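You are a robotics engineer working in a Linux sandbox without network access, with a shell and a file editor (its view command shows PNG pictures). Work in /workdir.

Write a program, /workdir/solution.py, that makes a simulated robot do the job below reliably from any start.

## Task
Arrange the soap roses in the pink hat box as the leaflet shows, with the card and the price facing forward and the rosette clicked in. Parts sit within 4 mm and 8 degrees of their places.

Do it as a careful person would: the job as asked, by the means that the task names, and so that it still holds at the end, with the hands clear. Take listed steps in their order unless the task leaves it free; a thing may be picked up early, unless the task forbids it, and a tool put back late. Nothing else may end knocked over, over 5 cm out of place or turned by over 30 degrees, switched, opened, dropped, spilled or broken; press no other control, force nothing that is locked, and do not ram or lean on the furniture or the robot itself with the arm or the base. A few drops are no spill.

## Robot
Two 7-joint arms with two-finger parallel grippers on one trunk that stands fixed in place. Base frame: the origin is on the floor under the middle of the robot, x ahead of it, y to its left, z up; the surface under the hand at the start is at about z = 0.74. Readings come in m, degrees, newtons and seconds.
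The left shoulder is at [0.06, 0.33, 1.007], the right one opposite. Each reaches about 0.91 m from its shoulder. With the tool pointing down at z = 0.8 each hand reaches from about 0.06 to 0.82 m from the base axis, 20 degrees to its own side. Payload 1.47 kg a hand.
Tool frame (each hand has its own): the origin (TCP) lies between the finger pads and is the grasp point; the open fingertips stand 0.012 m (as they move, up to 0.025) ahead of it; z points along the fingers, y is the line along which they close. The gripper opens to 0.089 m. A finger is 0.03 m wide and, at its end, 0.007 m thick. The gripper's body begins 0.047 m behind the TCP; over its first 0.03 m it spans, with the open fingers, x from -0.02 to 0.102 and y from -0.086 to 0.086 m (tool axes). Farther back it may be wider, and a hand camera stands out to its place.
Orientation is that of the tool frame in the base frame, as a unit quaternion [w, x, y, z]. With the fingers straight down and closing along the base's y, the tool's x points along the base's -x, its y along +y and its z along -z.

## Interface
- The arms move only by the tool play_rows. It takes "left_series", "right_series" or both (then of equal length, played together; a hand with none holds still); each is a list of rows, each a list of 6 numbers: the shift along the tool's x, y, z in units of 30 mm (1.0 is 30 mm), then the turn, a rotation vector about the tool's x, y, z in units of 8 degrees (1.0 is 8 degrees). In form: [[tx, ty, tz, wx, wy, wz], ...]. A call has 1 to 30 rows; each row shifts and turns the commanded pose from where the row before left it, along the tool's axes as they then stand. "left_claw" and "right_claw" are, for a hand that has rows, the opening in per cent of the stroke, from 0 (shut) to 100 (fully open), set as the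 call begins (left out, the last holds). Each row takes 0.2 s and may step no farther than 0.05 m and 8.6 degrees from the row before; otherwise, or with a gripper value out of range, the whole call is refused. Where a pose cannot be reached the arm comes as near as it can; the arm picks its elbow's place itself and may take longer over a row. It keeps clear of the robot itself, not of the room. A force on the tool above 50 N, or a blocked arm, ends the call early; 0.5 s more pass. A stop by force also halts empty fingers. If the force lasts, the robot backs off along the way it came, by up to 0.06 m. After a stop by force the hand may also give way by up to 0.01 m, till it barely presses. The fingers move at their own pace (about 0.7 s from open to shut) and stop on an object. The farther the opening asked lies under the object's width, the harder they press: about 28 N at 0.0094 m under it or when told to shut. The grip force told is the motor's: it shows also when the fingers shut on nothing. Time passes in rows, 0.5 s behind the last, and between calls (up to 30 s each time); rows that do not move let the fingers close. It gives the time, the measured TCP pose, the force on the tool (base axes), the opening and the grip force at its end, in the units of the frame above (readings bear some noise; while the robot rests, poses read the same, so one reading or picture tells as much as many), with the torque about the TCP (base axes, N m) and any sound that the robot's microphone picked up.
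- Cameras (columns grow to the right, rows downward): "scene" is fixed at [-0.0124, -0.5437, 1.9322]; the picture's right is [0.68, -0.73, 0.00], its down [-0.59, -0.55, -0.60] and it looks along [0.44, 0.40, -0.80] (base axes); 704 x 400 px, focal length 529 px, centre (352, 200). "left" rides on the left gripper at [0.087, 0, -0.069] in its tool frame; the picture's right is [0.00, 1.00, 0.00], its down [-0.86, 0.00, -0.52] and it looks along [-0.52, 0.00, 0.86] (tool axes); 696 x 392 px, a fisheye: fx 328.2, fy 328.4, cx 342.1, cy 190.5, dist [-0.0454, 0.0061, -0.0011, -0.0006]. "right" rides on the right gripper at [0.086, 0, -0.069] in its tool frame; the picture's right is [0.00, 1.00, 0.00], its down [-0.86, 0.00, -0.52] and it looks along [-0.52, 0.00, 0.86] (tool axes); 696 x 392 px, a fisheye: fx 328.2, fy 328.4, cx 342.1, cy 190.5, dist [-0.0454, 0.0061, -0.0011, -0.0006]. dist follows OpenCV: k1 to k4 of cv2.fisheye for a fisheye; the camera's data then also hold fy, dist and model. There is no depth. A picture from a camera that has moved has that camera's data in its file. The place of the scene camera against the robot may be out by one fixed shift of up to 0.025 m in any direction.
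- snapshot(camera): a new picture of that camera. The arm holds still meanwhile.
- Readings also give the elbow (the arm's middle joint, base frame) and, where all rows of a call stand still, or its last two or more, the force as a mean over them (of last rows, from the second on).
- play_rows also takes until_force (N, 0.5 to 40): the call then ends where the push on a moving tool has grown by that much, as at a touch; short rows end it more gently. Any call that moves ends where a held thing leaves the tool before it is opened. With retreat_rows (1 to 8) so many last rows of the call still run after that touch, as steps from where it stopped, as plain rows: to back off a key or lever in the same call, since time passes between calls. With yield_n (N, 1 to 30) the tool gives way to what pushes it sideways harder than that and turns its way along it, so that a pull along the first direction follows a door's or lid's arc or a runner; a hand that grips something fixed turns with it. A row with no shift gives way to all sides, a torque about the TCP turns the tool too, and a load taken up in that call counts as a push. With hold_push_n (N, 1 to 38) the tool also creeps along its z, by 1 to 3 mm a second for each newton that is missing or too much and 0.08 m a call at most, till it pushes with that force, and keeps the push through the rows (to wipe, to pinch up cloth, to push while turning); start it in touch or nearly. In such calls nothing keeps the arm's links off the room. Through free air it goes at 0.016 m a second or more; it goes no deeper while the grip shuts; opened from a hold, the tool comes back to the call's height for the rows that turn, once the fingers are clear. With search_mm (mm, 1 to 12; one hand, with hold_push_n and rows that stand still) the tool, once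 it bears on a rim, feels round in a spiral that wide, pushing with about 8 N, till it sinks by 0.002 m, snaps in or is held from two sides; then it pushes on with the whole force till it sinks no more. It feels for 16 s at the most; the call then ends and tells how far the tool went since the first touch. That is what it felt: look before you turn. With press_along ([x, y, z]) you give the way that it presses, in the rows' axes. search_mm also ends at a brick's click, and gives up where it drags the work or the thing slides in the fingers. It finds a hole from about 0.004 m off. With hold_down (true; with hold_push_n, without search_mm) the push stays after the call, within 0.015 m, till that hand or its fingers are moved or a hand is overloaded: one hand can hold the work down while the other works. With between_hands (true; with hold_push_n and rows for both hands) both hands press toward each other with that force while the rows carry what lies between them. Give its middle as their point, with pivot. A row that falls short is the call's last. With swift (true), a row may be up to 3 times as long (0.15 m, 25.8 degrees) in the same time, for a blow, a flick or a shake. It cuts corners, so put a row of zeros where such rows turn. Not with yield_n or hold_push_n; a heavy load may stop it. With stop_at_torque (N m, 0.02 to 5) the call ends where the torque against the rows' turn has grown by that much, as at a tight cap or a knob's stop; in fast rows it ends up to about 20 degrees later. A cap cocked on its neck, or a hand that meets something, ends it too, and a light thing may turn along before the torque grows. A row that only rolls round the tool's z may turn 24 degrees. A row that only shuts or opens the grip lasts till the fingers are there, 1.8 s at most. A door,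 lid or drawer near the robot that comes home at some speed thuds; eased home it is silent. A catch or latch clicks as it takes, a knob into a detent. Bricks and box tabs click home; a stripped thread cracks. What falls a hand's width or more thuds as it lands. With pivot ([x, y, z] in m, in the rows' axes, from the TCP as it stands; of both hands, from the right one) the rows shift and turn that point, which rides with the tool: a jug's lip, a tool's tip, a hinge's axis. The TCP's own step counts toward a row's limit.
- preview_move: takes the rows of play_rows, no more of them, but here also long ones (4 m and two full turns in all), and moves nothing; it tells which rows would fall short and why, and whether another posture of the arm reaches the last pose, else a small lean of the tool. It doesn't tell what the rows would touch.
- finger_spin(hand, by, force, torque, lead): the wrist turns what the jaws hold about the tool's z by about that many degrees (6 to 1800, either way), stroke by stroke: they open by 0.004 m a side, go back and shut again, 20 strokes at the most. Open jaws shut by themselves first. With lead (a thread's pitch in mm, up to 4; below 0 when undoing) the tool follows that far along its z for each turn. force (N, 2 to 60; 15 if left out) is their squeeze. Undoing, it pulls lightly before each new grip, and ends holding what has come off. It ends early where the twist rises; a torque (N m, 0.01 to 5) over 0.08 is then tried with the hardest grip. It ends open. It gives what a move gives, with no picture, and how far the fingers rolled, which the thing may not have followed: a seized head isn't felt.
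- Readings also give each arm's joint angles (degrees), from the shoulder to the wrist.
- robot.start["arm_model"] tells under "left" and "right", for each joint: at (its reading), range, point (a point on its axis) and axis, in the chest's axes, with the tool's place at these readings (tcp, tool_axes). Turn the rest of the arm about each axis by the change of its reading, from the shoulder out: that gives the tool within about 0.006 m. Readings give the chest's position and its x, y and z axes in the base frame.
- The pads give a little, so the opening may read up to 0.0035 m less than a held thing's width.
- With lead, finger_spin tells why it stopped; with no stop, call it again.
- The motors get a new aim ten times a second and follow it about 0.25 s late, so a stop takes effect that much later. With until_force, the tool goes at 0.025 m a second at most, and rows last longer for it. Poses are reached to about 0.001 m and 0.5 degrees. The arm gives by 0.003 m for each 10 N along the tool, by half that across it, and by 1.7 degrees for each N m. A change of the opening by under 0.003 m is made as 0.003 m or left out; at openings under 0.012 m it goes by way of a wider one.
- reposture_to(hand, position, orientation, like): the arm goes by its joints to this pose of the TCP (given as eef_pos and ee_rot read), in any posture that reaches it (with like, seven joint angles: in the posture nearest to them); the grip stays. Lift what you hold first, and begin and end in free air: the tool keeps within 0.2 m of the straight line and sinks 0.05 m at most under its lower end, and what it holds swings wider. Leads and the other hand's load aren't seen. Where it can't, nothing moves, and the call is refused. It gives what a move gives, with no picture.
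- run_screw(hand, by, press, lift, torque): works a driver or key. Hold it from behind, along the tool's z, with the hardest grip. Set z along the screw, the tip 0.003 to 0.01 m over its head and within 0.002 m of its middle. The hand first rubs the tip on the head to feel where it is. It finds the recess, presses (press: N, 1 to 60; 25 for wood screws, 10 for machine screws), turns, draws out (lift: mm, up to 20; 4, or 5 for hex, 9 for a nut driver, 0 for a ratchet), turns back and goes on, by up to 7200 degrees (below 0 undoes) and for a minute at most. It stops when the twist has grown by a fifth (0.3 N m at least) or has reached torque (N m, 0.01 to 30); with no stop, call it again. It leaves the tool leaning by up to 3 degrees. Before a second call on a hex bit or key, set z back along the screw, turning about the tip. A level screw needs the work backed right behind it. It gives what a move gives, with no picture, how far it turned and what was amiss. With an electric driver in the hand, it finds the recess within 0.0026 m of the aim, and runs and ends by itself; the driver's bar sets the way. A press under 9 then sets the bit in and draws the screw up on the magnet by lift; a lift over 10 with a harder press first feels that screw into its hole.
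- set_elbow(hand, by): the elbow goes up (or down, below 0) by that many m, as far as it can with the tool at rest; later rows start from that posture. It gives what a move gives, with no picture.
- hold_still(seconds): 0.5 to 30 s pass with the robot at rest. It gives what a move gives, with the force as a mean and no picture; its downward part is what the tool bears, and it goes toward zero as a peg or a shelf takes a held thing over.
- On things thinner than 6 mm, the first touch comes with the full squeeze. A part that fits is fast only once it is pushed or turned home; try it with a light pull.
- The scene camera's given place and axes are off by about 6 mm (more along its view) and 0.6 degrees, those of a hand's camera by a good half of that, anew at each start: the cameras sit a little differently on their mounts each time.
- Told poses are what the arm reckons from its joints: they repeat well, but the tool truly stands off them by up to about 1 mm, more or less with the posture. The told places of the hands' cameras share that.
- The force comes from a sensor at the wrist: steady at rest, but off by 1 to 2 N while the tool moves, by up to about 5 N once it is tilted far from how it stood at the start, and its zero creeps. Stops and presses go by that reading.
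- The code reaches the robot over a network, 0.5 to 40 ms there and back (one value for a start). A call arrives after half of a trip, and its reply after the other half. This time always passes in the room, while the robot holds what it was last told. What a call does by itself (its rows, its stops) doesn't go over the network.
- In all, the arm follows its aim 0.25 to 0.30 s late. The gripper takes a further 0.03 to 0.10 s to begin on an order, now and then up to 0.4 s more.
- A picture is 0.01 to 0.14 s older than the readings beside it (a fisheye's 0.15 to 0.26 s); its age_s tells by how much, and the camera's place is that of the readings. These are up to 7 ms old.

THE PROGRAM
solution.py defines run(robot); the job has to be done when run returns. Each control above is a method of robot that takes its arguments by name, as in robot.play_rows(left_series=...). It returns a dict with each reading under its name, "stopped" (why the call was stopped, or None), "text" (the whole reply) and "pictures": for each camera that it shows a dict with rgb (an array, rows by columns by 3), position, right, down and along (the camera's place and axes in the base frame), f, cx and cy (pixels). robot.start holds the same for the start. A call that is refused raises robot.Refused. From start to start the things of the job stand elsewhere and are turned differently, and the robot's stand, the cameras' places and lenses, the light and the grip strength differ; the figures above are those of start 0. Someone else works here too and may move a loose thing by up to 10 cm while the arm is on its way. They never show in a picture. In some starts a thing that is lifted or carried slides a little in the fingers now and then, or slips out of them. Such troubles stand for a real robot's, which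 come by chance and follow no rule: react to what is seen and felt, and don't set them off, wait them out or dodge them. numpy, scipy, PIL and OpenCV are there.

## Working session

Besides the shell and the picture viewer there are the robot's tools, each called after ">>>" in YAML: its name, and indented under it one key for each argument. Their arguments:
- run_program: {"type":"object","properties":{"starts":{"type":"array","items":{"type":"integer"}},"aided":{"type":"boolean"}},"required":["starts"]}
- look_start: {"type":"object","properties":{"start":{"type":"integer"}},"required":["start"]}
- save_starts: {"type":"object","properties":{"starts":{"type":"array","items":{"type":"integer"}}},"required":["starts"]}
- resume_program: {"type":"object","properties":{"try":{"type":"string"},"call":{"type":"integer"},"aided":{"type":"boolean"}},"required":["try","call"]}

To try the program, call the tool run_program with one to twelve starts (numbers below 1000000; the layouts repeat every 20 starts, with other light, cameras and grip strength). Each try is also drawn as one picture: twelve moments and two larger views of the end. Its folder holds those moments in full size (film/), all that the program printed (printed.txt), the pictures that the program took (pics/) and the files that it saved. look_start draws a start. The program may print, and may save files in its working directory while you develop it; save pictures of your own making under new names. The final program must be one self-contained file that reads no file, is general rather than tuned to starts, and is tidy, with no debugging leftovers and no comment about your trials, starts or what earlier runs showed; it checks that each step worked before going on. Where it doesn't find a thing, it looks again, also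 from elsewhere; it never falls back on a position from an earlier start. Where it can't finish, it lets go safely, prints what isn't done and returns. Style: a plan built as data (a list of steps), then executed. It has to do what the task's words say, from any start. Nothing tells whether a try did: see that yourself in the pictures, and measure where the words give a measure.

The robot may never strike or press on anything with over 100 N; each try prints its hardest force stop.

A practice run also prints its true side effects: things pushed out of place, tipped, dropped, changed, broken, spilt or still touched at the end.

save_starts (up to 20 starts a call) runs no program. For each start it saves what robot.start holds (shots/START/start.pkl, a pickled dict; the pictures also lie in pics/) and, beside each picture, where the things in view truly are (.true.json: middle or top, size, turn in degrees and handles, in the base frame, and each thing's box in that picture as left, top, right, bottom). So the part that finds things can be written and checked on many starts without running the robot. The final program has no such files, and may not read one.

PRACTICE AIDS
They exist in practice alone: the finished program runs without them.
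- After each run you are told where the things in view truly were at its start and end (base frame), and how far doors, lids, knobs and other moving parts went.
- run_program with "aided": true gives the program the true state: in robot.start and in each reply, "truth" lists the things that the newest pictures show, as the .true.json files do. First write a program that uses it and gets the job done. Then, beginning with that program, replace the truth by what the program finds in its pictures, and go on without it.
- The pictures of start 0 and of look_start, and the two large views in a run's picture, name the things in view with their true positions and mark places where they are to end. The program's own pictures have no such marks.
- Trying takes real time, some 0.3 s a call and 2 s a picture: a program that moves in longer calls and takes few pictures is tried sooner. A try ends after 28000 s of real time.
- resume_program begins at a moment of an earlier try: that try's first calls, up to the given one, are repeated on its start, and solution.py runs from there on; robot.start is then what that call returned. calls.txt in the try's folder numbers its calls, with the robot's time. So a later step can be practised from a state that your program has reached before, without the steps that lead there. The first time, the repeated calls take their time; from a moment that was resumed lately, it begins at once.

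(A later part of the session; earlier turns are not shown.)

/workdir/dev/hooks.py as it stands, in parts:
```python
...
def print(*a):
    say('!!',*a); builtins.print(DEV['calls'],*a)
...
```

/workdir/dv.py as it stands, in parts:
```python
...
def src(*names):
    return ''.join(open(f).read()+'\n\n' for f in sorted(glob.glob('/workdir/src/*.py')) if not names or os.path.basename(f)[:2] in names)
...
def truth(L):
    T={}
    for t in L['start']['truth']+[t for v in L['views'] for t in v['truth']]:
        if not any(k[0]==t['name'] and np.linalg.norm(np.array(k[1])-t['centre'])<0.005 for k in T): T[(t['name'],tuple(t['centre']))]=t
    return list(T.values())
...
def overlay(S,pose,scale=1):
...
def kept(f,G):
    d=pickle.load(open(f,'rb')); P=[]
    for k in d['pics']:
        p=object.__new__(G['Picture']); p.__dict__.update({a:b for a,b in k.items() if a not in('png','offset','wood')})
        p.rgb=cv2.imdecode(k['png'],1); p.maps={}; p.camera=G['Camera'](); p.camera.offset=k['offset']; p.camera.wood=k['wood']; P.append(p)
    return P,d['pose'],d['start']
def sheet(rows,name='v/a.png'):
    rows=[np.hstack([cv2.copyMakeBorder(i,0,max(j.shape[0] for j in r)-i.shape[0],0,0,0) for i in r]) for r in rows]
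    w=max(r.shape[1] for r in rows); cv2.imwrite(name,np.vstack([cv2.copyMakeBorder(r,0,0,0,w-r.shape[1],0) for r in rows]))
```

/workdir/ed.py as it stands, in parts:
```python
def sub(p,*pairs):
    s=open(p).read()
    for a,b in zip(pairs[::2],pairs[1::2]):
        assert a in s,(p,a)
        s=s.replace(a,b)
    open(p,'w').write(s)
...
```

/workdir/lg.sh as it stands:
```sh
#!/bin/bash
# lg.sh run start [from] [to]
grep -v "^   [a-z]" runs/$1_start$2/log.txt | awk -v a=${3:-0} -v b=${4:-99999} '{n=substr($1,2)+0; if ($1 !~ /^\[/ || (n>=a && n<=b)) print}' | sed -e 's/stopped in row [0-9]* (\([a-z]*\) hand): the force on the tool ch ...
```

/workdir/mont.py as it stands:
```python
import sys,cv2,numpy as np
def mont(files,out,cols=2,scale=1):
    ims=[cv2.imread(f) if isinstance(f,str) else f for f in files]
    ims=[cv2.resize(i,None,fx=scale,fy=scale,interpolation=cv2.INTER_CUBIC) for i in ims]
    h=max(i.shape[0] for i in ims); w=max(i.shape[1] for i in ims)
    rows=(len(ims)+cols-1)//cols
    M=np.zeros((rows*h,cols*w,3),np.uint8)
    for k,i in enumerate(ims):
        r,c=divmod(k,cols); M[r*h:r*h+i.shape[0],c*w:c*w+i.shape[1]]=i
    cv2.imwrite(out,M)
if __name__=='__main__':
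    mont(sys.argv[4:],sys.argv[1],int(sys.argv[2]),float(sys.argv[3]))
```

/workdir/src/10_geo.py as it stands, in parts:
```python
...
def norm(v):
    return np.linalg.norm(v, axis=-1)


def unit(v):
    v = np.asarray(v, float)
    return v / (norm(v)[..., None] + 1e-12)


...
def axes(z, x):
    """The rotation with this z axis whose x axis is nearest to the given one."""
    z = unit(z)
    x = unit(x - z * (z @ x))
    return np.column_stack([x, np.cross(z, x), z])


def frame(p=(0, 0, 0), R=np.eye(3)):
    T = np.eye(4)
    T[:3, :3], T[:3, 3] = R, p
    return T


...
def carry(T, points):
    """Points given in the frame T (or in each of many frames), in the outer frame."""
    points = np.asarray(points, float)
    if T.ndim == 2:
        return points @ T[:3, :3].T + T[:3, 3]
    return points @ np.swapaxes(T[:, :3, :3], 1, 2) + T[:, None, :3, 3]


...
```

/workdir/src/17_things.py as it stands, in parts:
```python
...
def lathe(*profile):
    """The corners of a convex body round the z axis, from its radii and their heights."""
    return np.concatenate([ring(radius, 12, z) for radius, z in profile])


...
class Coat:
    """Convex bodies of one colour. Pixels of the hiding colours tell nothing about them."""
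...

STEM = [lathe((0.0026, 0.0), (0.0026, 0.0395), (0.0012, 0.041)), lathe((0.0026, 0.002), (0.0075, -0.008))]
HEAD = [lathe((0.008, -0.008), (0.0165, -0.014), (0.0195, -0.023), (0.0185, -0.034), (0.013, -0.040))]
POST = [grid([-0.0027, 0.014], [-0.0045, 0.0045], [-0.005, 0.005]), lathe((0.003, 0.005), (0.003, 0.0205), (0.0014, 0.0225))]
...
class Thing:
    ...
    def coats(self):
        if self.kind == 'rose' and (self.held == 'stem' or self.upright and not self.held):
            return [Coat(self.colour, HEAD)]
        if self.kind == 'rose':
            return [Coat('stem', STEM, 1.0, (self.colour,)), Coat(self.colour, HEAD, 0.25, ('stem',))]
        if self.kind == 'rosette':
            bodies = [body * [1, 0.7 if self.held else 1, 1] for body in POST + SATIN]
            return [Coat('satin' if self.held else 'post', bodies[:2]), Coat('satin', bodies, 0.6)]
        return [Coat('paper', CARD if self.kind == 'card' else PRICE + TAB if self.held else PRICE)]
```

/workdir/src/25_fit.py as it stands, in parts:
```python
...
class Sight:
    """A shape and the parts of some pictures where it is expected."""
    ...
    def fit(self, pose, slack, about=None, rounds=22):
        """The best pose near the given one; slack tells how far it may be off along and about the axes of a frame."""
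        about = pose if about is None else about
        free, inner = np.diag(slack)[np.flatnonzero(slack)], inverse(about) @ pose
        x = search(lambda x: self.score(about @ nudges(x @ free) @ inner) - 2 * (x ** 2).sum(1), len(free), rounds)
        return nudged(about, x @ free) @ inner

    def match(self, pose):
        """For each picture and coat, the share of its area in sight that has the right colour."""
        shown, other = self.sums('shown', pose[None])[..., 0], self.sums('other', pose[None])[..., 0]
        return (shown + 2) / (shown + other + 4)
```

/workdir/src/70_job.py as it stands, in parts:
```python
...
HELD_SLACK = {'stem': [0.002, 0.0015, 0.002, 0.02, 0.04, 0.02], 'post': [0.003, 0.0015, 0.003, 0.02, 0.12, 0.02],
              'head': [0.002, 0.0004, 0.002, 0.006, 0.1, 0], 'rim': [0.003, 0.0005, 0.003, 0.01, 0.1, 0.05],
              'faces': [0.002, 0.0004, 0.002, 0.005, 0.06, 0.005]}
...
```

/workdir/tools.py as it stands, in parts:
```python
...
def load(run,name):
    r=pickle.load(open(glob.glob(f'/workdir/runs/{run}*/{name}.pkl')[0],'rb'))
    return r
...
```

```bash
cd /workdir && ./lg.sh 020 41 40 300
```

```text
[56 67s 87r] CAL 0.28 [ 3.7735 -1.0112 14.3366]
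[73 95s 117r] CAL 0.20 [ 1.948 -0.6428 5.7915]
[73 95s 123r] STOCK 
[73 95s 124r] PLAN riser [0. 0.] (([ 0.5795, -0.1868, 0.7751]), 'up', 'right', 'right', 0.036, (0.4))
[90 126s 157r] claw right 0.009 0.0133
[95 131s 167r] box (7, 0) [0.7 0.8 0.7] 0.23
[97 137s 177r] slide right 3.0 to [0.61 0.0205 0.878 ] short 1.2 ang 0.3
[105 147s 191r] PLAN rosette [ 0.1048 -0.0397] (([ 0.402 , -0.0907, 0.7739]), 'lying', 'left', 'right', 0.026, (2.3))
[117 161s 209r] fit fit_0117_1.jpg satin at [ 0.4026 -0.0921 0.775 ] moved [ 0.2 -0.2 0.1] [-1. -0.1 0.7] match [[0.84, 0.89, 0.88], [0.94, 0.93, 0.93]] true-est cream soap rose [ 1.4 118.1 -16. ]
[120 166s 213r] claw left 0.0 0.0068
[129 179s 234r] fit fit_0129_2.jpg satin at [0.3691 0.0993 0.9373] moved [2.1 1.1 1.9] [-1.3 3.4 -0.6] match [[0.81, 0.89], [0.92, 0.89]] true-est pink soap rose [ -5.1 63.7 -178.3]
[132 184s 242r] claw right 0.024 0.032
[138 194s 256r] box (3, 0) [-0.8 1. -0.3] 0.13
[145 204s 273r] box (5, 0) [-0.7 -2.3 0.4] -0.37
[145 204s 273r] box (10, 0) [-0.5 -1.8 1.2] -0.46
[145 204s 273r] fit fit_0145_3.jpg satin at [0.5138 0.0755 0.8933] moved [ 0.3 -1.5 -0.4] [ 0.1 -2.1 2.3] match [[0.87, 0.61], [0.86, 0.63]] true-est green foam riser [ 97.2 -55.5 -54.3]
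[147 210s 281r] stop: play_rows touch None [0.5, -0.4, -0.6] [-0.1, -0.3, 0.5]
[147 210s 281r] slide right 3.0 to [0.4895 0.0818 0.847 ] short 11.0 ang 0.2
[149 213s 286r] stop: play_rows touch None [0.4, -0.2, -0.6] [0.2, 0.4, 0.9]
[149 213s 286r] slide right 3.0 to [0.4917 0.0818 0.847 ] short 13.1 ang 0.2
[151 216s 292r] stop: play_rows touch None [0.4, -0.3, -0.5] [0.3, -0.1, 0.5]
[151 216s 292r] slide right 3.0 to [0.4906 0.0837 0.847 ] short 12.2 ang 0.4
[153 220s 297r] stop: play_rows touch None [0.5, -0.2, -0.6] [0.0, 0.0, 1.0]
[153 220s 297r] slide right 3.0 to [0.4884 0.0837 0.847 ] short 13.2 ang 0.5
[155 224s 303r] stop: play_rows touch None [0.5, -0.2, -0.5] [1.2, -0.1, 0.5]
[155 224s 303r] slide right 3.0 to [0.4873 0.0818 0.847 ] short 9.1 ang 0.2
[157 229s 313r] slide right 3.0 to [0.4884 0.0799 0.847 ] short 1.4 ang 0.3
[161 232s 317r] box (3, 0) [-0.5 -0.1 -0.3] 0.28
[165 240s 328r] stop: play_rows touch snap [0.5, -0.2, -0.6] [0.6, 0.0, 2.0]
[165 240s 328r] slide right 8 to [0.5143 0.0768 0.8437] short 8.6 ang 0.3
[166 241s 330r] PLAN price [0.1 0.0467] (([ 0.5725, -0.2975, 0.805 ]), 'up', 'right', 'right', 0.016, (0.8))
[176 252s 341r] fit fit_0176_4.jpg paper at [ 0.5724 -0.2938 0.8051] moved [ 0.1 3.7 -0.1] [ 0.6 -1.3 -0.5] match [[0.58, 0.78, 0.85]] true-est pink soap rose [ 94.6 76.8 -44.1]
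[179 256s 345r] claw right 0.0 0.0015
[183 261s 353r] box (10, 0) [-3.3 0. 1.1] 1.58
[189 272s 372r] box (4, 0) [ 1.2 -1.3 0.1] -0.92
[189 272s 372r] fit fit_0189_5.jpg paper at [ 0.5023 -0.0118 0.9234] moved [ 0.9 -1.8 -2.3] [-1.2 0.4 -0.1] match [[0.96]] true-est green foam riser [105.7 32.8 -84.4]
[191 281s 387r] stop: play_rows touch None [0.2, -0.1, -0.6] [0.0, 0.0, 0.7]
[191 281s 387r] slide right 3.0 to [ 0.5017 -0.0093 0.8721] short 4.2 ang 0.3
[193 283s 391r] PLAN rose cream [-0.0775 0. ] (([0.63 , 0.272, 0.789]), 'up', 'left', 'left', 0.056, (0.7))
[201 296s 402r] fit fit_0201_6.jpg cream at [0.6306 0.2723 0.7915] moved [ 0.6 -0.3 -2.5] [-0.1 0.6 0. ] match [[0.86, 1.0]] true-est cream soap rose [ 1.4 1.7 -2.5]
[204 301s 407r] claw left 0.033 0.0399
[209 306s 415r] box (6, 0) [ 1.4 -0.5 -0.2] -0.34
[215 316s 428r] box (11, 0) [0. 0.1 0.5] 0.23
[215 316s 428r] fit fit_0215_7.jpg cream at [0.6834 0.01 0.9374] moved [ 1.2 0.2 -9.1] [-0.1 0.2 0. ] match [[0.59], [1.0]] true-est cream soap rose [ 0.6 2. -11.4]
[217 324s 440r] slide left 3.0 to [0.6793 0.0121 0.8774] short 1.0 ang 0.2
[219 326s 444r] PLAN rose pink [-0.0627 -0.0456] (([0.502, 0.208, 0.789]), 'up', 'left', 'left', 0.056, (0.3))
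[226 335s 453r] fit fit_0226_8.jpg pink at [0.4998 0.2064 0.7896] moved [-2.2 1.6 -0.6] [1.2 0.5 0. ] match [[0.79, 0.84]] true-est pink soap rose [ 0.2 1.6 -0.6]
[229 340s 458r] claw left 0.033 0.0396
[234 345s 466r] box (13, 0) [0.1 1.5 0.3] 0.40
[240 356s 480r] box (10, 0) [0.2 0.5 0.5] 0.60
[240 356s 480r] fit fit_0240_9.jpg pink at [0.6756 0.0571 0.9284] moved [ 0.1 -0.1 -0. ] [-1.6 -1.7 -0. ] match [[0.67], [0.85]] true-est pink soap rose [-1.6 -0.1 -1.4]
[242 362s 490r] stop: play_rows touch None [0.7, -0.2, -0.1] [0.5, -0.2, 0.4]
[242 362s 490r] slide left 3.0 to [0.6757 0.0566 0.8871] short 9.4 ang 0.2
[244 367s 499r] slide left 3.0 to [0.6779 0.0566 0.8871] short 0.5 ang 0.3
[246 369s 503r] PLAN rose pink [-0.0627 0.0456] (([0.698, 0.272, 0.789]), 'up', 'left', 'left', 0.056, (0.8))
[255 379s 513r] fit fit_0255_10.jpg pink at [0.6979 0.272 0.7894] moved [-0.1 0. -0.4] [1.5 0.1 0. ] match [[0.85, 0.86]] true-est pink soap rose [ 0.1 2. -0.4]
[258 385s 518r] claw left 0.033 0.0396
[263 390s 525r] box (8, 0) [ 0.9 -1.2 0.3] -0.36
[267 398s 537r] box (6, 0) [-1.7 0.4 -0.5] 1.22
[267 398s 537r] fit fit_0267_11.jpg pink at [ 0.6637 -0.0312 0.9304] moved [ 0.2 -0.2 -1.6] [ 1.1 -0.2 -0. ] match [[0.7], [0.56]] true-est pink soap rose [ 0.3 1.2 -2.4]
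[269 405s 547r] slide left 3.0 to [ 0.6644 -0.028 0.8855] short 0.8 ang 0.1
[271 408s 552r] PLAN rose cream [-0.0239 -0.0737] (([0.4005, 0.0216, 0.759 ]), 'lying', 'right', 'left', 0.024, (1.3))
[280 422s 565r] fit fit_0280_12.jpg cream at [0.4031 0.025 0.76 ] moved [1. 0.8 4.2] [-1.2 -0.4 0. ] match [[0.92, 0.95], [0.74, 0.71]] true-est cream soap rose [ 0.9 1. -1. ]
[283 427s 569r] claw right 0.0 0.0048
[292 440s 587r] fit fit_0292_13.jpg cream at [ 0.3825 -0.0785 0.9638] moved [ 4.5 -12.4 -31.1] [-4.1 -0.9 -1. ] match [[0.98, 0.97]] true-est cream soap rose [-12.5 -22.5 -25.8]
[295 445s 593r] claw left 0.033 0.0337
[297 447s 596r] !! cream rose in outer hole 7: the fingers missed the cream rose
[298 448s 596r] stop: play_rows None thud, thud [-0.1, 0.3, -0.2] [-0.5, -1.4, -0.7]
```

View /workdir/runs/020_start41/film.png

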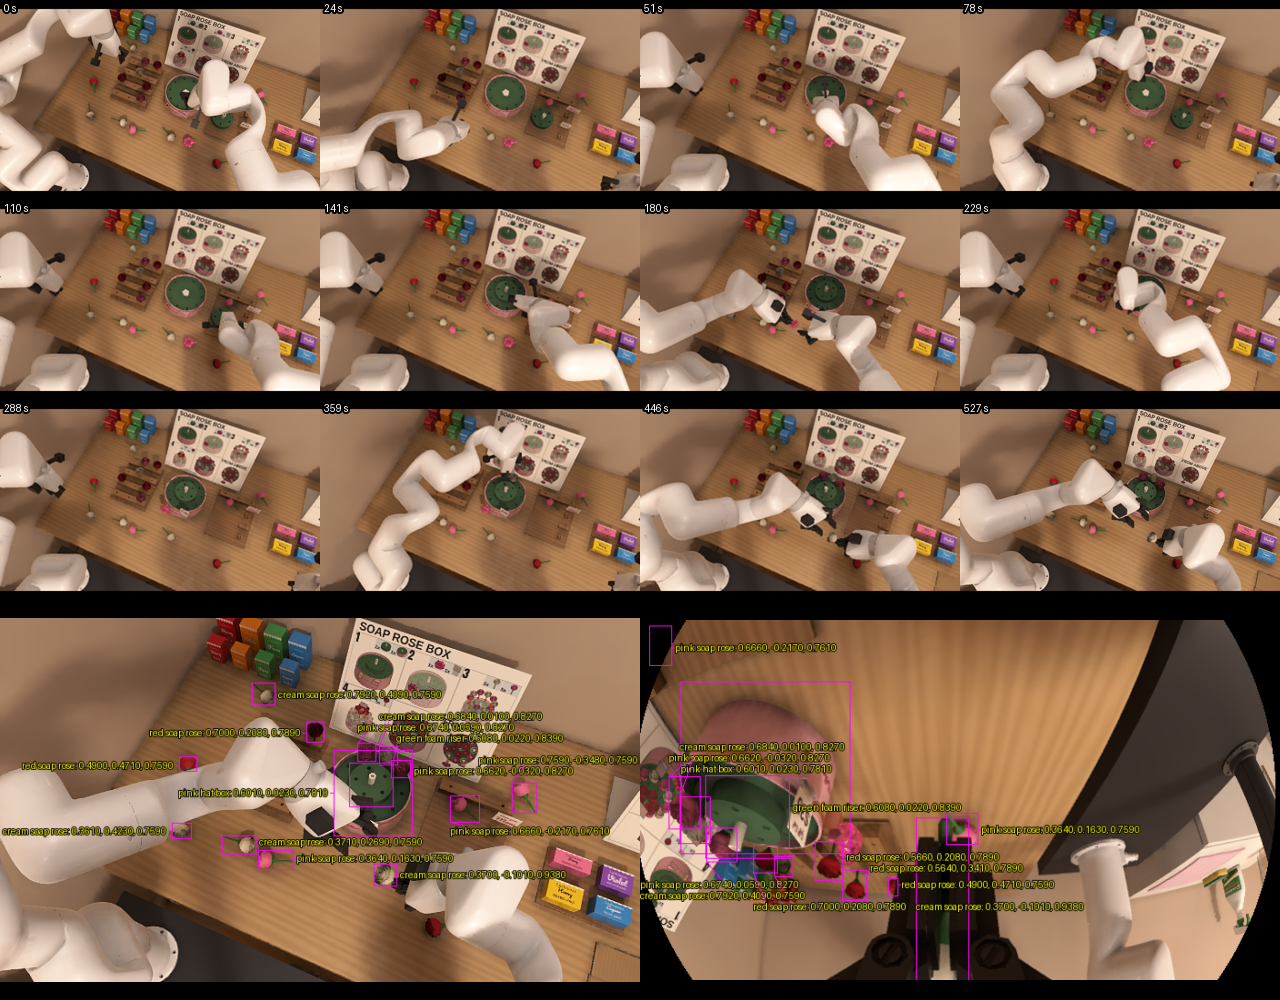

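```bash
cd /workdir && ./lg.sh 020 43 73 430 | cut -c1-220; cat dv.py; python - <<'E'
import cv2,glob,numpy as np
from dv import sheet
fs=['runs/020_start41/fit_0292_13.jpg','runs/020_start41/fit_0215_7.jpg','runs/020_start41/fit_0267_11.jpg','runs/020_start41/fit_0240_9.jpg']
sheet([[cv2.imread(f) for f in fs]])
E
```

```text
[73 90s 110r] CAL 0.20 [-3.875 2.2593 -5.8985]
[73 90s 116r] STOCK 
[73 90s 117r] PLAN riser [0. 0.] (([ 0.5678, -0.1722, 0.7756]), 'up', 'right', 'right', 0.036, (0.4))
[90 121s 150r] claw right 0.009 0.0127
[95 126s 160r] box (6, 0) [-0.3 1.5 -0.6] -0.11
[97 131s 169r] stop: play_rows touch None [0.2, -0.5, 0.0] [0.1, -0.1, 0.9]
[97 131s 169r] slide right 3.0 to [0.6359 0.0415 0.8775] short 2.3 ang 0.2
[107 143s 184r] PLAN rosette [ 0.1048 -0.0397] (([ 0.4363, -0.2182, 0.7694]), 'lying', 'left', 'right', 0.026, (4.3))
[121 164s 208r] fit fit_0121_1.jpg satin at [ 0.4339 -0.2196 0.7699] moved [-0.1 -0.1 0.2] [0.2 0.2 0.5] match [[0.71, 0.95, 0.86], [0.94, 0.96, 0.94]] true-est pink soap rose [ 9.1 -169.4 -10.9]
[124 168s 212r] claw left 0.0 0.0067
[125 170s 214r] REFUSED reposture_to it found no way there; nothing moved {'hand': 'left', 'position': [0.37, 0.113, 0.951], 'orientation': [0.242, 0.664, -0.664, 0.242], 'like': [17.137, -24.391, -0.001, 151.11, 50.809,
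[127 171s 216r] REFUSED reposture_to it found no way there; nothing moved {'hand': 'left', 'position': [0.37, 0.113, 0.951], 'orientation': [0.242, 0.664, -0.664, 0.242], 'like': [17.137, -24.391, -0.001, 151.11, 50.809,
[128 171s 216r] !! rosette in its socket: the left arm found no free way
[129 172s 217r] stop: play_rows None thud [-0.5, 0.1, 0.2] [0.1, 0.3, -0.1]
[169 214s 277r] STOCK 
[169 214s 278r] PLAN rosette [ 0.1048 -0.0397] (([ 0.437 , -0.2081, 0.7744]), 'lying', 'right', 'left', 0.026, (2.5))
[179 230s 298r] fit fit_0179_2.jpg satin at [ 0.4356 -0.2066 0.7737] moved [-0. 0. 0.1] [-0.2 -0.2 -0.1] match [[0.7, 0.89, 0.79], [0.94, 0.96, 0.96]] true-est pink soap rose [ 7.4 -182.4 -14.7]
[182 235s 303r] claw right 0.0 0.0073
[191 249s 326r] fit fit_0191_3.jpg satin at [ 0.3694 -0.0972 0.9387] moved [ 2.7 -1. -1.5] [-1.6 6.6 -1.1] match [[0.89, 0.98], [0.9, 0.85]] true-est red soap rose [ 45.6 112.2 -179.7]
[194 255s 332r] claw left 0.024 0.0325
[200 266s 346r] box (4, 0) [-2.4 -1.2 0.1] 0.40
[208 277s 363r] box (11, -1) [1.1 0.5 0.4] -0.48
[208 277s 363r] box (7, 0) [1.3 0.4 0.4] -0.10
[208 277s 363r] fit fit_0208_4.jpg satin at [0.5264 0.0602 0.8927] moved [-0.5 0.3 -0.4] [-0.1 -5.5 0.6] match [[0.86, 0.9], [0.84, 0.88]] true-est green foam riser [110.6 -19.2 -53.7]
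[210 284s 373r] slide left 3.0 to [0.5 0.0538 0.8478] short 0.9 ang 0.2
[214 287s 377r] box (4, 0) [0.3 0.4 0. ] -0.02
[217 291s 381r] stop: play_rows touch None [0.4, 0.0, 0.2] [0.2, 0.2, 0.3]
[217 291s 381r] slide left 4 to [0.5252 0.0589 0.8638] short 11.2 ang 0.2
[218 297s 395r] stop: play_rows touch None [1.2, -0.1, 1.7] [0.2, 0.1, 0.3]
[218 297s 395r] slide left 8 to [0.5252 0.0589 0.8438] short 9.1 ang 0.4
[219 300s 403r] stop: play_rows touch snap [0.4, 0.3, 1.1] [0.0, 0.1, 0.3]
[219 300s 403r] slide left 15 to [0.5252 0.0589 0.8368] short 15.0 ang 0.4
[220 301s 404r] PLAN price [0.1 0.0467] (([ 0.56 , -0.28 , 0.805]), 'up', 'right', 'right', 0.016, (0.7))
[231 316s 420r] fit fit_0231_5.jpg paper at [ 0.5596 -0.2792 0.8046] moved [0.4 0.8 0.4] [-0.2 -2.2 0.2] match [[0.92, 0.61, 0.8]] true-est pink soap rose [ -6.6 -90.8 -45.6]
[234 320s 425r] claw right 0.0 0.0015
[238 324s 432r] box (10, 0) [-2.8 2.2 1.3] 1.22
[246 338s 456r] box (5, 0) [-2.4 -3.1 -0.4] 0.32
[246 338s 456r] fit fit_0246_6.jpg paper at [ 0.5445 -0.025 0.9249] moved [ 0.9 2.3 -3.1] [0.9 0.4 0. ] match [[0.96]] true-est green foam riser [ 89.5 67. -85.9]
[248 348s 472r] stop: play_rows touch None [0.0, -0.3, -0.2] [-0.1, 0.2, 1.1]
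[248 348s 472r] slide right 3.0 to [ 0.5454 -0.0273 0.8709] short 3.9 ang 0.4
[250 350s 476r] PLAN rose cream [-0.0775 0. ] (([0.63 , 0.204, 0.789]), 'up', 'left', 'left', 0.056, (0.7))
[258 360s 487r] fit fit_0258_7.jpg cream at [0.6295 0.2037 0.7911] moved [-0.5 0.3 -2.1] [ 0.1 -0.2 0. ] match [[0.86, 1.0]] true-est cream soap rose [ 2.5 3.3 -2.1]
[261 365s 492r] claw left 0.033 0.0393
[266 371s 500r] box (7, 0) [ 1.4 -2.6 -1.7] 0.48
[272 380s 513r] box (8, 0) [-0.1 2.2 1. ] -0.49
[272 380s 513r] fit fit_0272_8.jpg cream at [0.7071 0.0593 0.9332] moved [ 0.1 0.1 -4.8] [-0.6 2.5 -0. ] match [[0.61], [0.99]] true-est cream soap rose [ 1.9 3.7 -7.2]
[274 386s 521r] stop: play_rows touch None [-0.1, -0.8, 0.0] [0.0, 0.1, 0.0]
[274 386s 521r] slide left 3.0 to [0.7058 0.0594 0.8816] short 16.6 ang 0.5
[276 388s 528r] stop: play_rows touch None [-0.1, -0.8, -0.1] [0.1, 0.1, 0.2]
[276 388s 528r] slide left 3.0 to [0.708 0.0594 0.8816] short 15.7 ang 0.5
[278 393s 539r] slide left 3.0 to [0.7069 0.0613 0.8816] short 0.6 ang 0.5
[280 395s 542r] PLAN rose pink [-0.0627 -0.0456] (([0.698, 0.272, 0.789]), 'up', 'left', 'left', 0.056, (0.2))
[287 402s 549r] fit fit_0287_9.jpg pink at [0.6969 0.271 0.7898] moved [-1.1 1. -0.8] [0.1 0.4 0. ] match [[0.86, 0.89]] true-est pink soap rose [ 1.1 3. -0.8]
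[290 408s 555r] claw left 0.033 0.04
[295 413s 563r] box (14, 0) [ 1.1 3.4 -0. ] 1.77
[301 423s 575r] box (10, 0) [-0.2 1.9 1.9] -0.25
[301 423s 575r] fit fit_0301_10.jpg pink at [0.683 0.1009 0.9252] moved [-0.3 -0.5 1.6] [ 0.3 -0.4 0. ] match [[0.71], [0.45]] true-est pink soap rose [2. 1.1 0.8]
[303 430s 585r] stop: play_rows touch None [-0.1, -0.8, 0.1] [-0.1, 0.2, 0.1]
[303 430s 585r] slide left 3.0 to [0.6825 0.1038 0.8866] short 7.5 ang 0.3
[305 434s 592r] stop: play_rows touch None [-0.6, -0.1, 3.3] [0.0, 0.2, 0.0]
[305 434s 592r] slide left 3.0 to [0.6847 0.1038 0.8866] short 11.7 ang 0.3
[307 437s 597r] stop: play_rows touch None [0.2, -1.2, 0.2] [0.0, 0.2, 0.0]
[307 437s 597r] slide left 3.0 to [0.6836 0.1057 0.8866] short 9.7 ang 0.6
[309 440s 604r] stop: play_rows touch None [0.7, -0.3, 1.6] [-0.1, 0.1, 0.1]
[309 440s 604r] slide left 3.0 to [0.6814 0.1057 0.8866] short 11.3 ang 0.5
[311 445s 611r] slide left 3.0 to [0.6803 0.1038 0.8866] short 0.3 ang 0.3
[313 447s 615r] PLAN rose pink [-0.0627 0.0456] (([0.3779, 0.1497, 0.759 ]), 'lying', 'right', 'left', 0.024, (1.9))
[321 459s 627r] fit fit_0321_11.jpg pink at [0.3775 0.1502 0.76 ] moved [ 1. -0.6 -0.5] [-0.8 0.2 0. ] match [[0.82, 0.88], [0.88, 0.88]] true-est pink soap rose [ 1.5 -0.2 -1. ]
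[324 464s 631r] claw right 0.0 0.0047
[333 476s 647r] fit fit_0333_12.jpg pink at [ 0.3689 -0.1021 0.9395] moved [0.7 1. 1.4] [ 0.3 0.3 -0.3] match [[0.89, 0.89]] true-est pink soap rose [ 1.1 1.1 -0.5]
[336 481s 653r] claw left 0.033 0.0395
[339 486s 659r] REFUSED reposture_to it found no way there; nothing moved {'hand': 'left', 'position': [0.705, 0.02, 0.974], 'orientation': [0.053, 0.791, -0.605, 0.071], 'like': [23.055, 54.485, 0.0, 36.023, 7.903, 83.1
[344 492s 668r] box (9, 0) [-0.7 -1. -0.2] -0.01
[350 502s 681r] box (9, 0) [0.8 2.9 1. ] -0.19
[350 502s 681r] fit fit_0350_13.jpg pink at [0.7065 0.0138 0.9279] moved [-1.5 -2.4 0.4] [ 0.2 -0.1 0. ] match [[0.62], [0.41]] true-est pink soap rose [-0.5 1.2 0.1]
[350 502s 681r] !! pink rose in outer hole 4: the pink rose is not where it was expected
[391 546s 738r] STOCK 
[391 546s 740r] PLAN rose pink [-0.0627 0.0456] (([0.6391, 0.4641, 0.759 ]), 'lying', 'left', 'right', 0.024, (2.4))
[399 562s 757r] fit fit_0399_14.jpg pink at [0.6378 0.4648 0.7593] moved [0.3 1. 1.2] [ 0.1 -1.3 0. ] match [[0.81, 0.73], [0.92, 0.88]] true-est pink soap rose [ 1.2 1.2 -0.3]
[402 567s 762r] claw left 0.0 0.0047
[412 579s 778r] fit fit_0412_15.jpg pink at [0.448 0.0989 0.9402] moved [-0.2 -1. -0.1] [-1.1 1.2 0.1] match [[0.93, 0.9]] true-est pink soap rose [ 2. -0.9 1.8]
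[415 584s 785r] claw right 0.033 0.0395
[421 593s 797r] box (6, 0) [1.6 1.5 2.1] -0.55
[425 601s 808r] box (10, 0) [-1.9 -1.2 0.1] 0.47
[425 601s 808r] fit fit_0425_16.jpg pink at [0.7043 0.012 0.9306] moved [ 2.2 2.1 -3. ] [-0.4 0.4 -0. ] match [[0.65], [0.44]] true-est pink soap rose [-0.3 1. -1.6]
[425 601s 809r] !! pink rose in outer hole 4: the pink rose is not where it was expected
[425 601s 809r] !! not done: pink rose in outer hole 4
[425 601s 809r] !! end: sim 601 s, real 809 s, of it robot 771 s
import pickle,glob,cv2,numpy as np,os
from mont import mont
np.set_printoptions(precision=4,suppress=True,linewidth=200)
def src(*names):
    return ''.join(open(f).read()+'\n\n' for f in sorted(glob.glob('/workdir/src/*.py')) if not names or os.path.basename(f)[:2] in names)
def log(s):
    return pickle.load(open(sorted(glob.glob(f'/workdir/runs/*_start{s}/log.pkl'))[-1],'rb'))
def bgr(rgb): return np.ascontiguousarray(rgb[:,:,::-1])
def truth(L):
    T={}
    for t in L['start']['truth']+[t for v in L['views'] for t in v['truth']]:
        if not any(k[0]==t['name'] and np.linalg.norm(np.array(k[1])-t['centre'])<0.005 for k in T): T[(t['name'],tuple(t['centre']))]=t
    return list(T.values())
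def pics(L,G,tags=('survey','cal')):
    cams={h:G['Camera']() for h in ('left','right')}
    P=[]
    for v in L['views']:
        if v['tag'] in tags:
            p=G['Picture'](v['pic'],cams[v['hand']],v['reading'][v['hand']+'_grip_width']); p.hand=v['hand']; p.tag=v['tag']; p.reading=v['reading']; P.append(p)
    for h in cams: G['learn_wood'](cams[h],[p for p in P if p.hand==h and p.tag=='survey'])
    return P,cams

COL=dict(wood=(40,60,80),stem=(0,255,0),foam=(0,110,0),cream=(255,255,255),pink=(255,0,255),red=(0,0,255),box=(200,150,200))
def classes(p):
    o=sum(p.map(k)[...,None]*np.array(c) for k,c in COL.items())+(1-p.seen)[...,None]*(bgr(p.rgb)*1.5+[60,0,0])
    return np.clip(o,0,255).astype(np.uint8)
def calibrated(s,G,tags=('survey','cal')):
    L=log(s); P,cams=pics(L,G,tags); e,box,ris=pickle.load(open('/workdir/cal.pkl','rb'))[s]
    for h,c in cams.items(): c.error=e[h]; c.offset=G['nudged'](np.eye(4),e[h])
    return L,P,box,ris
def overlay(S,pose,scale=1):
    out=[]
    for p in S.patches:
        im=bgr(p.picture.read(p.picture.rgb,p.points)); g=np.clip(p.gain[0]*127+128,0,255).astype(np.uint8)
        for im in (np.clip(im*1.3,0,255).astype(np.uint8),cv2.cvtColor(g,cv2.COLOR_GRAY2BGR)):
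            im=cv2.resize(im,None,fx=scale,fy=scale,interpolation=cv2.INTER_CUBIC)
            for coat,col in list(zip(S.coats,((255,255,0),(0,255,255),(255,0,0))))[::-1]:
                for b in coat.bodies:
                    cv2.polylines(im,[cv2.convexHull(np.round(((p.project(pose[None],b)[0]+.5)*scale-.5)*16).astype(np.int32))],True,col,1,cv2.LINE_AA,4)
            out.append(im)
    return out
def kept(f,G):
    d=pickle.load(open(f,'rb')); P=[]
    for k in d['pics']:
        p=object.__new__(G['Picture']); p.__dict__.update({a:b for a,b in k.items() if a not in('png','offset','wood')})
        p.rgb=cv2.imdecode(k['png'],1); p.maps={}; p.camera=G['Camera'](); p.camera.offset=k['offset']; p.camera.wood=k['wood']; P.append(p)
    return P,d['pose'],d['start']
def sheet(rows,name='v/a.png'):
    rows=[np.hstack([cv2.copyMakeBorder(i,0,max(j.shape[0] for j in r)-i.shape[0],0,0,0) for i in r]) for r in rows]
    w=max(r.shape[1] for r in rows); cv2.imwrite(name,np.vstack([cv2.copyMakeBorder(r,0,0,0,w-r.shape[1],0) for r in rows]))
```

View /workdir/v/a.png

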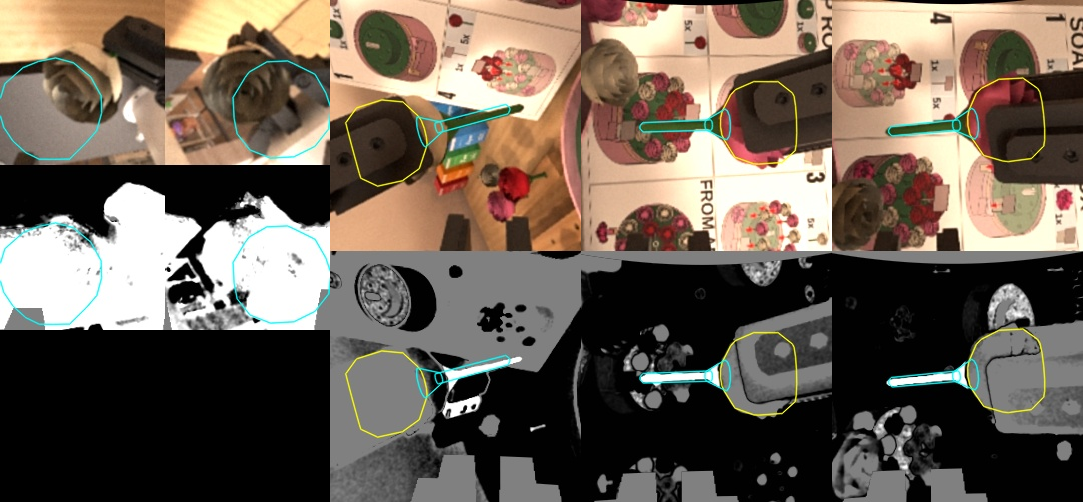

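```bash
cd /workdir
cat > t2.py <<'E'
from dv import *
exec(src('10','15','17','20','25','30','32','40','50','60','70'))
import json
rows=[]
for f,held in [('020_start41/fit_0292_13','stem'),('020_start43/fit_0333_12','stem'),('020_start43/fit_0412_15','stem'),('020_start41/fit_0215_7','head'),('020_start41/fit_0240_9','head'),('020_start41/fit_0267_11','head'),('020_start43/fit_0272_8','head'),('020_start43/fit_0301_10','head'),('020_start43/fit_0350_13','head'),('020_start43/fit_0425_16','head')]:
    P,pose,start=kept('runs/'+f+'.pkl',globals()); col=pickle.load(open('runs/'+f+'.pkl','rb'))['colours'][-1]
    n=int(f.split('_')[2]); T=[json.loads(l) for l in open('runs/'+f.split('/')[0]+'/truth.txt')]; tr=[t for t in T if t[0]<=n][-1][2]
    t=min(tr,key=lambda t:norm(np.array(t['centre'])-start[:3,3])); c=np.array(t['centre'])
    out=[f,col,'pred',((c-start[:3,3])*1000).round(1)]
    if held=='stem':
        for w in (.3,.15):
            S=Sight([Coat(col,HEAD,w)],P,start); r=S.fit(start,[.002,.002,.002,.03,.03,0],start@frame(.021*Z)); out+=[w,((c-r[:3,3])*1000).round(1),S.match(r).ravel().round(2)]
    else:
        S=Sight([Coat('stem',STEM,1.0,(col,))],P,start)
        y=unit(np.cross(np.cross(start[:3,2],start[:3,3]-P[0].eye),start[:3,2]))
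        about=frame(carry(start,-.023*Z),axes(start[:3,2],np.cross(y,start[:3,2])))
        r=S.fit(start,HELD_SLACK['head'],about); out+=[((c-r[:3,3])*1000).round(1),S.match(r).ravel().round(2)]
        rows.append(np.vstack(overlay(S,r,1)))
    print(*out)
sheet([rows])
E
python t2.py
```

```text
020_start41/fit_0292_13 cream pred [-0.2 -1.6 -2.2] 0.3 [ -1.5 -11.3 -11.9] [0.94 0.95] 0.15 [ 0.3 -6.6 -7.8] [0.9  0.95]
020_start43/fit_0333_12 pink pred [ 0.1 -0.4 -0.9] 0.3 [ 1.   1.  -0.6] [0.89 0.89] 0.15 [ 0.9  0.9 -0.9] [0.89 0.89]
020_start43/fit_0412_15 pink pred [ 1.  -1.1  1.7] 0.3 [ 1.7 -0.7  1.9] [0.92 0.9 ] 0.15 [ 1.7 -0.6  1.8] [0.92 0.9 ]
020_start41/fit_0215_7 cream pred [ 1.7  1.4 -2.3] [0.5 2.2 1.4] [0.72]
020_start41/fit_0240_9 pink pred [-1.7  0.1 -1.4] [-1.8  0.1 -1.6] [0.67]
020_start41/fit_0267_11 pink pred [ 0.5  1.3 -0.8] [ 0.3  1.  -3.4] [0.72]
020_start43/fit_0272_8 cream pred [ 2.   3.5 -2.4] [0.6 4.4 1.9] [0.72]
020_start43/fit_0301_10 pink pred [ 1.8  1.6 -0.8] [ 2.9  0.9 -2.2] [0.8]
020_start43/fit_0350_13 pink pred [ 0.3 -1.5 -0.3] [ 0.1  1.6 -1.2] [0.63]
020_start43/fit_0425_16 pink pred [-1.1 -1.9  1.4] [-1.1  0.8 -0.7] [0.65]
```

View /workdir/v/a.png

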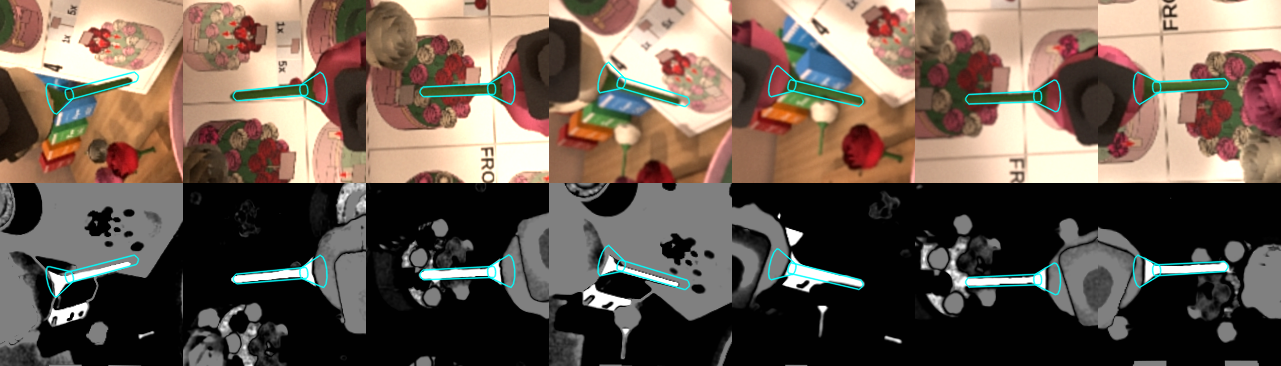

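```bash
cd /workdir && cat ed.py fake.py && python - <<'E'
from ed import *
sub('src/17_things.py',"""STEM = [lathe((0.0026, 0.0), (0.0026, 0.0395), (0.0012, 0.041)), lathe((0.0026, 0.002), (0.0075, -0.008))]
""","""STEM = [lathe((0.0025, 0.0), (0.0025, 0.0395), (0.0012, 0.041)), lathe((0.0026, 0.002), (0.0055, -0.004))]
""","""        if self.kind == 'rose' and (self.held == 'stem' or self.upright and not self.held):
            return [Coat(self.colour, HEAD)]
""","""        if self.kind == 'rose' and self.held == 'head':
            return [Coat('stem', STEM)]
        if self.kind == 'rose' and (self.held or self.upright):
            return [Coat(self.colour, HEAD, 0.15)]
""")
E
sed -i "s/Coat('stem',STEM,1.0,(col,))/Coat('stem',STEM)/" t2.py; python t2.py
```

```text
def sub(p,*pairs):
    s=open(p).read()
    for a,b in zip(pairs[::2],pairs[1::2]):
        assert a in s,(p,a)
        s=s.replace(a,b)
    open(p,'w').write(s)
def between(p,a,b,new):
    s=open(p).read(); i=s.index(a); j=s.index(b,i) if b else len(s)
    open(p,'w').write(s[:i]+new+s[j:])
"""Offline kinematic dry run of the planner on logged surveys."""
from dv import *
import sys,time,traceback
exec(src())
class Fake:
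    class Refused(Exception): pass
    def __init__(s,start):
        s.start=start; s.st={k:v for k,v in start.items() if k.startswith(('left_','right_'))}; s.n=0; s.swings=0
        s.K={h:Kinematics(start['arm_model'][h],np.array(start['chest position'])) for h in ('left','right')}
    def T(s,h):
        w,*v=s.st[h+'_ee_rot']; return frame(s.st[h+'_eef_pos'],Rotation.from_quat([*v,w]).as_matrix())
    def put(s,h,T,q):
        x,y,z,w=Rotation.from_matrix(T[:3,:3]).as_quat(); s.st.update({h+'_eef_pos':T[:3,3],h+'_ee_rot':[w,x,y,z],h+'_joint angles':np.degrees(q)})
    def reply(s): s.n+=1; return dict(s.st,stopped=None,heard='snap')
    def reposture_to(s,hand,position,orientation,like):
        w,*v=orientation; s.put(hand,frame(position,Rotation.from_quat([*v,w]).as_matrix()),np.radians(like)); s.swings+=1; return s.reply()
    def hold_still(s,seconds): return s.reply()
    def play_rows(s,**a):
        for h in ('left','right'):
            if h+'_series' in a:
                T=s.T(h); q=np.radians(s.st[h+'_joint angles']); assert len(a[h+'_series'])<=30
                for r in np.array(a[h+'_series'],float):
                    T=nudged(T,np.r_[r[:3]*.03,np.radians(r[3:]*8)]); qq,ok=s.K[h].follow(T[None],q[None],steps=8); q=qq[0]
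                if not ok[0]: print('   row falls short',h,T[:3,3],np.degrees(q).round())
                s.put(h,T,q)
                if h+'_claw' in a:
                    w=a[h+'_claw']/100*STROKE; s.st[h+'_grip_width']=s.felt if s.felt and w<s.felt else w
        return s.reply()
    felt=0
def setup(s):
    L,P,box,ris=calibrated(s,globals(),('survey',))
    robot=Fake(L['start']); job=Job(robot,[st.place for st in PLAN if st.place])
    job.box=Thing('box',box); job.scene.things=[job.box]; job.take_stock(P); job.scene.learn_heights(P)
    return robot,job,P
def dry(s,verbose=False):
    robot,job,P=setup(s); t0=time.time()
    Arm.look=lambda self:(robot.reply(),robot.reply())
    job.measure_box=lambda *a:(job.box.pose,0,0)
    job.locate=job.orient=job.align=job.check_load=job.verify=job.track_box=lambda *a,**k:5
    co=job.close_on
    def close_on(arm,thing,grip,*a,**k):
        robot.felt=np.mean(grip.feels)
        try: return co(arm,thing,grip,*a,**k)
        finally: robot.felt=0
    job.close_on=close_on
    pt=job.plan_transfer; out=[]
    def plan_transfer(place,things):
        r=pt(place,things)
        out.append('NONE' if r is None else '%s%s%s:%.1f'%(r.picker.name[0],r.placer.name[0],'D'*(r.picker is r.placer and not r.thing.upright)+'T'*(r.first.sits is not None and r.first.opened>.03),r.cost)); return r
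    job.plan_transfer=plan_transfer
    job.finish()
    if abs(wrap(180-azimuth(job.box.pose[:3,0])))>40 and 'turn' not in sys.argv: job.move_box(frame(job.box.at,turn(Z,180)))
    for st in PLAN[1:]:
        try: st.action(job,*[st.place] if st.place else [])
        except Mishap as e:
            print('  ',s,st.name,e,[ (t.at.round(2),t.pose[:3,2].round(1)) for t in job.scene.things if st.place and not t.place and (t.kind,t.colour)==(st.place.kind,st.place.colour)][:2])
            for arm in job.arms:
                if arm.load: job.scene.things.remove(arm.load); arm.load=None
                robot.put(arm.name,arm.rest,arm.kinematics.solve(arm.rest)[0][0]); arm.note(robot.reply()); arm.aim=arm.pose
    print(s,' '.join(out),'calls',robot.n,'swings',robot.swings,'%.0fs'%(time.time()-t0),flush=True)
    return job
if __name__=='__main__':
    for s in map(int,filter(str.isdigit,sys.argv[1:])): dry(s)
020_start41/fit_0292_13 cream pred [-0.2 -1.6 -2.2] 0.3 [ -1.5 -11.3 -11.9] [0.94 0.95] 0.15 [ 0.3 -6.6 -7.8] [0.9  0.95]
020_start43/fit_0333_12 pink pred [ 0.1 -0.4 -0.9] 0.3 [ 1.   1.  -0.6] [0.89 0.89] 0.15 [ 0.9  0.9 -0.9] [0.89 0.89]
020_start43/fit_0412_15 pink pred [ 1.  -1.1  1.7] 0.3 [ 1.7 -0.7  1.9] [0.92 0.9 ] 0.15 [ 1.7 -0.6  1.8] [0.92 0.9 ]
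020_start41/fit_0215_7 cream pred [ 1.7  1.4 -2.3] [ 1.1  1.7 -1.7] [0.67]
020_start41/fit_0240_9 pink pred [-1.7  0.1 -1.4] [-1.8 -0.  -0.5] [0.69]
020_start41/fit_0267_11 pink pred [ 0.5  1.3 -0.8] [ 0.4  1.2 -1.8] [0.72]
020_start43/fit_0272_8 cream pred [ 2.   3.5 -2.4] [ 1.8  3.4 -1.3] [0.49]
020_start43/fit_0301_10 pink pred [ 1.8  1.6 -0.8] [3.2 0.7 2.4] [0.81]
020_start43/fit_0350_13 pink pred [ 0.3 -1.5 -0.3] [0.2 0.9 1.4] [0.67]
020_start43/fit_0425_16 pink pred [-1.1 -1.9  1.4] [-1.2  0.5  0.1] [0.71]
```

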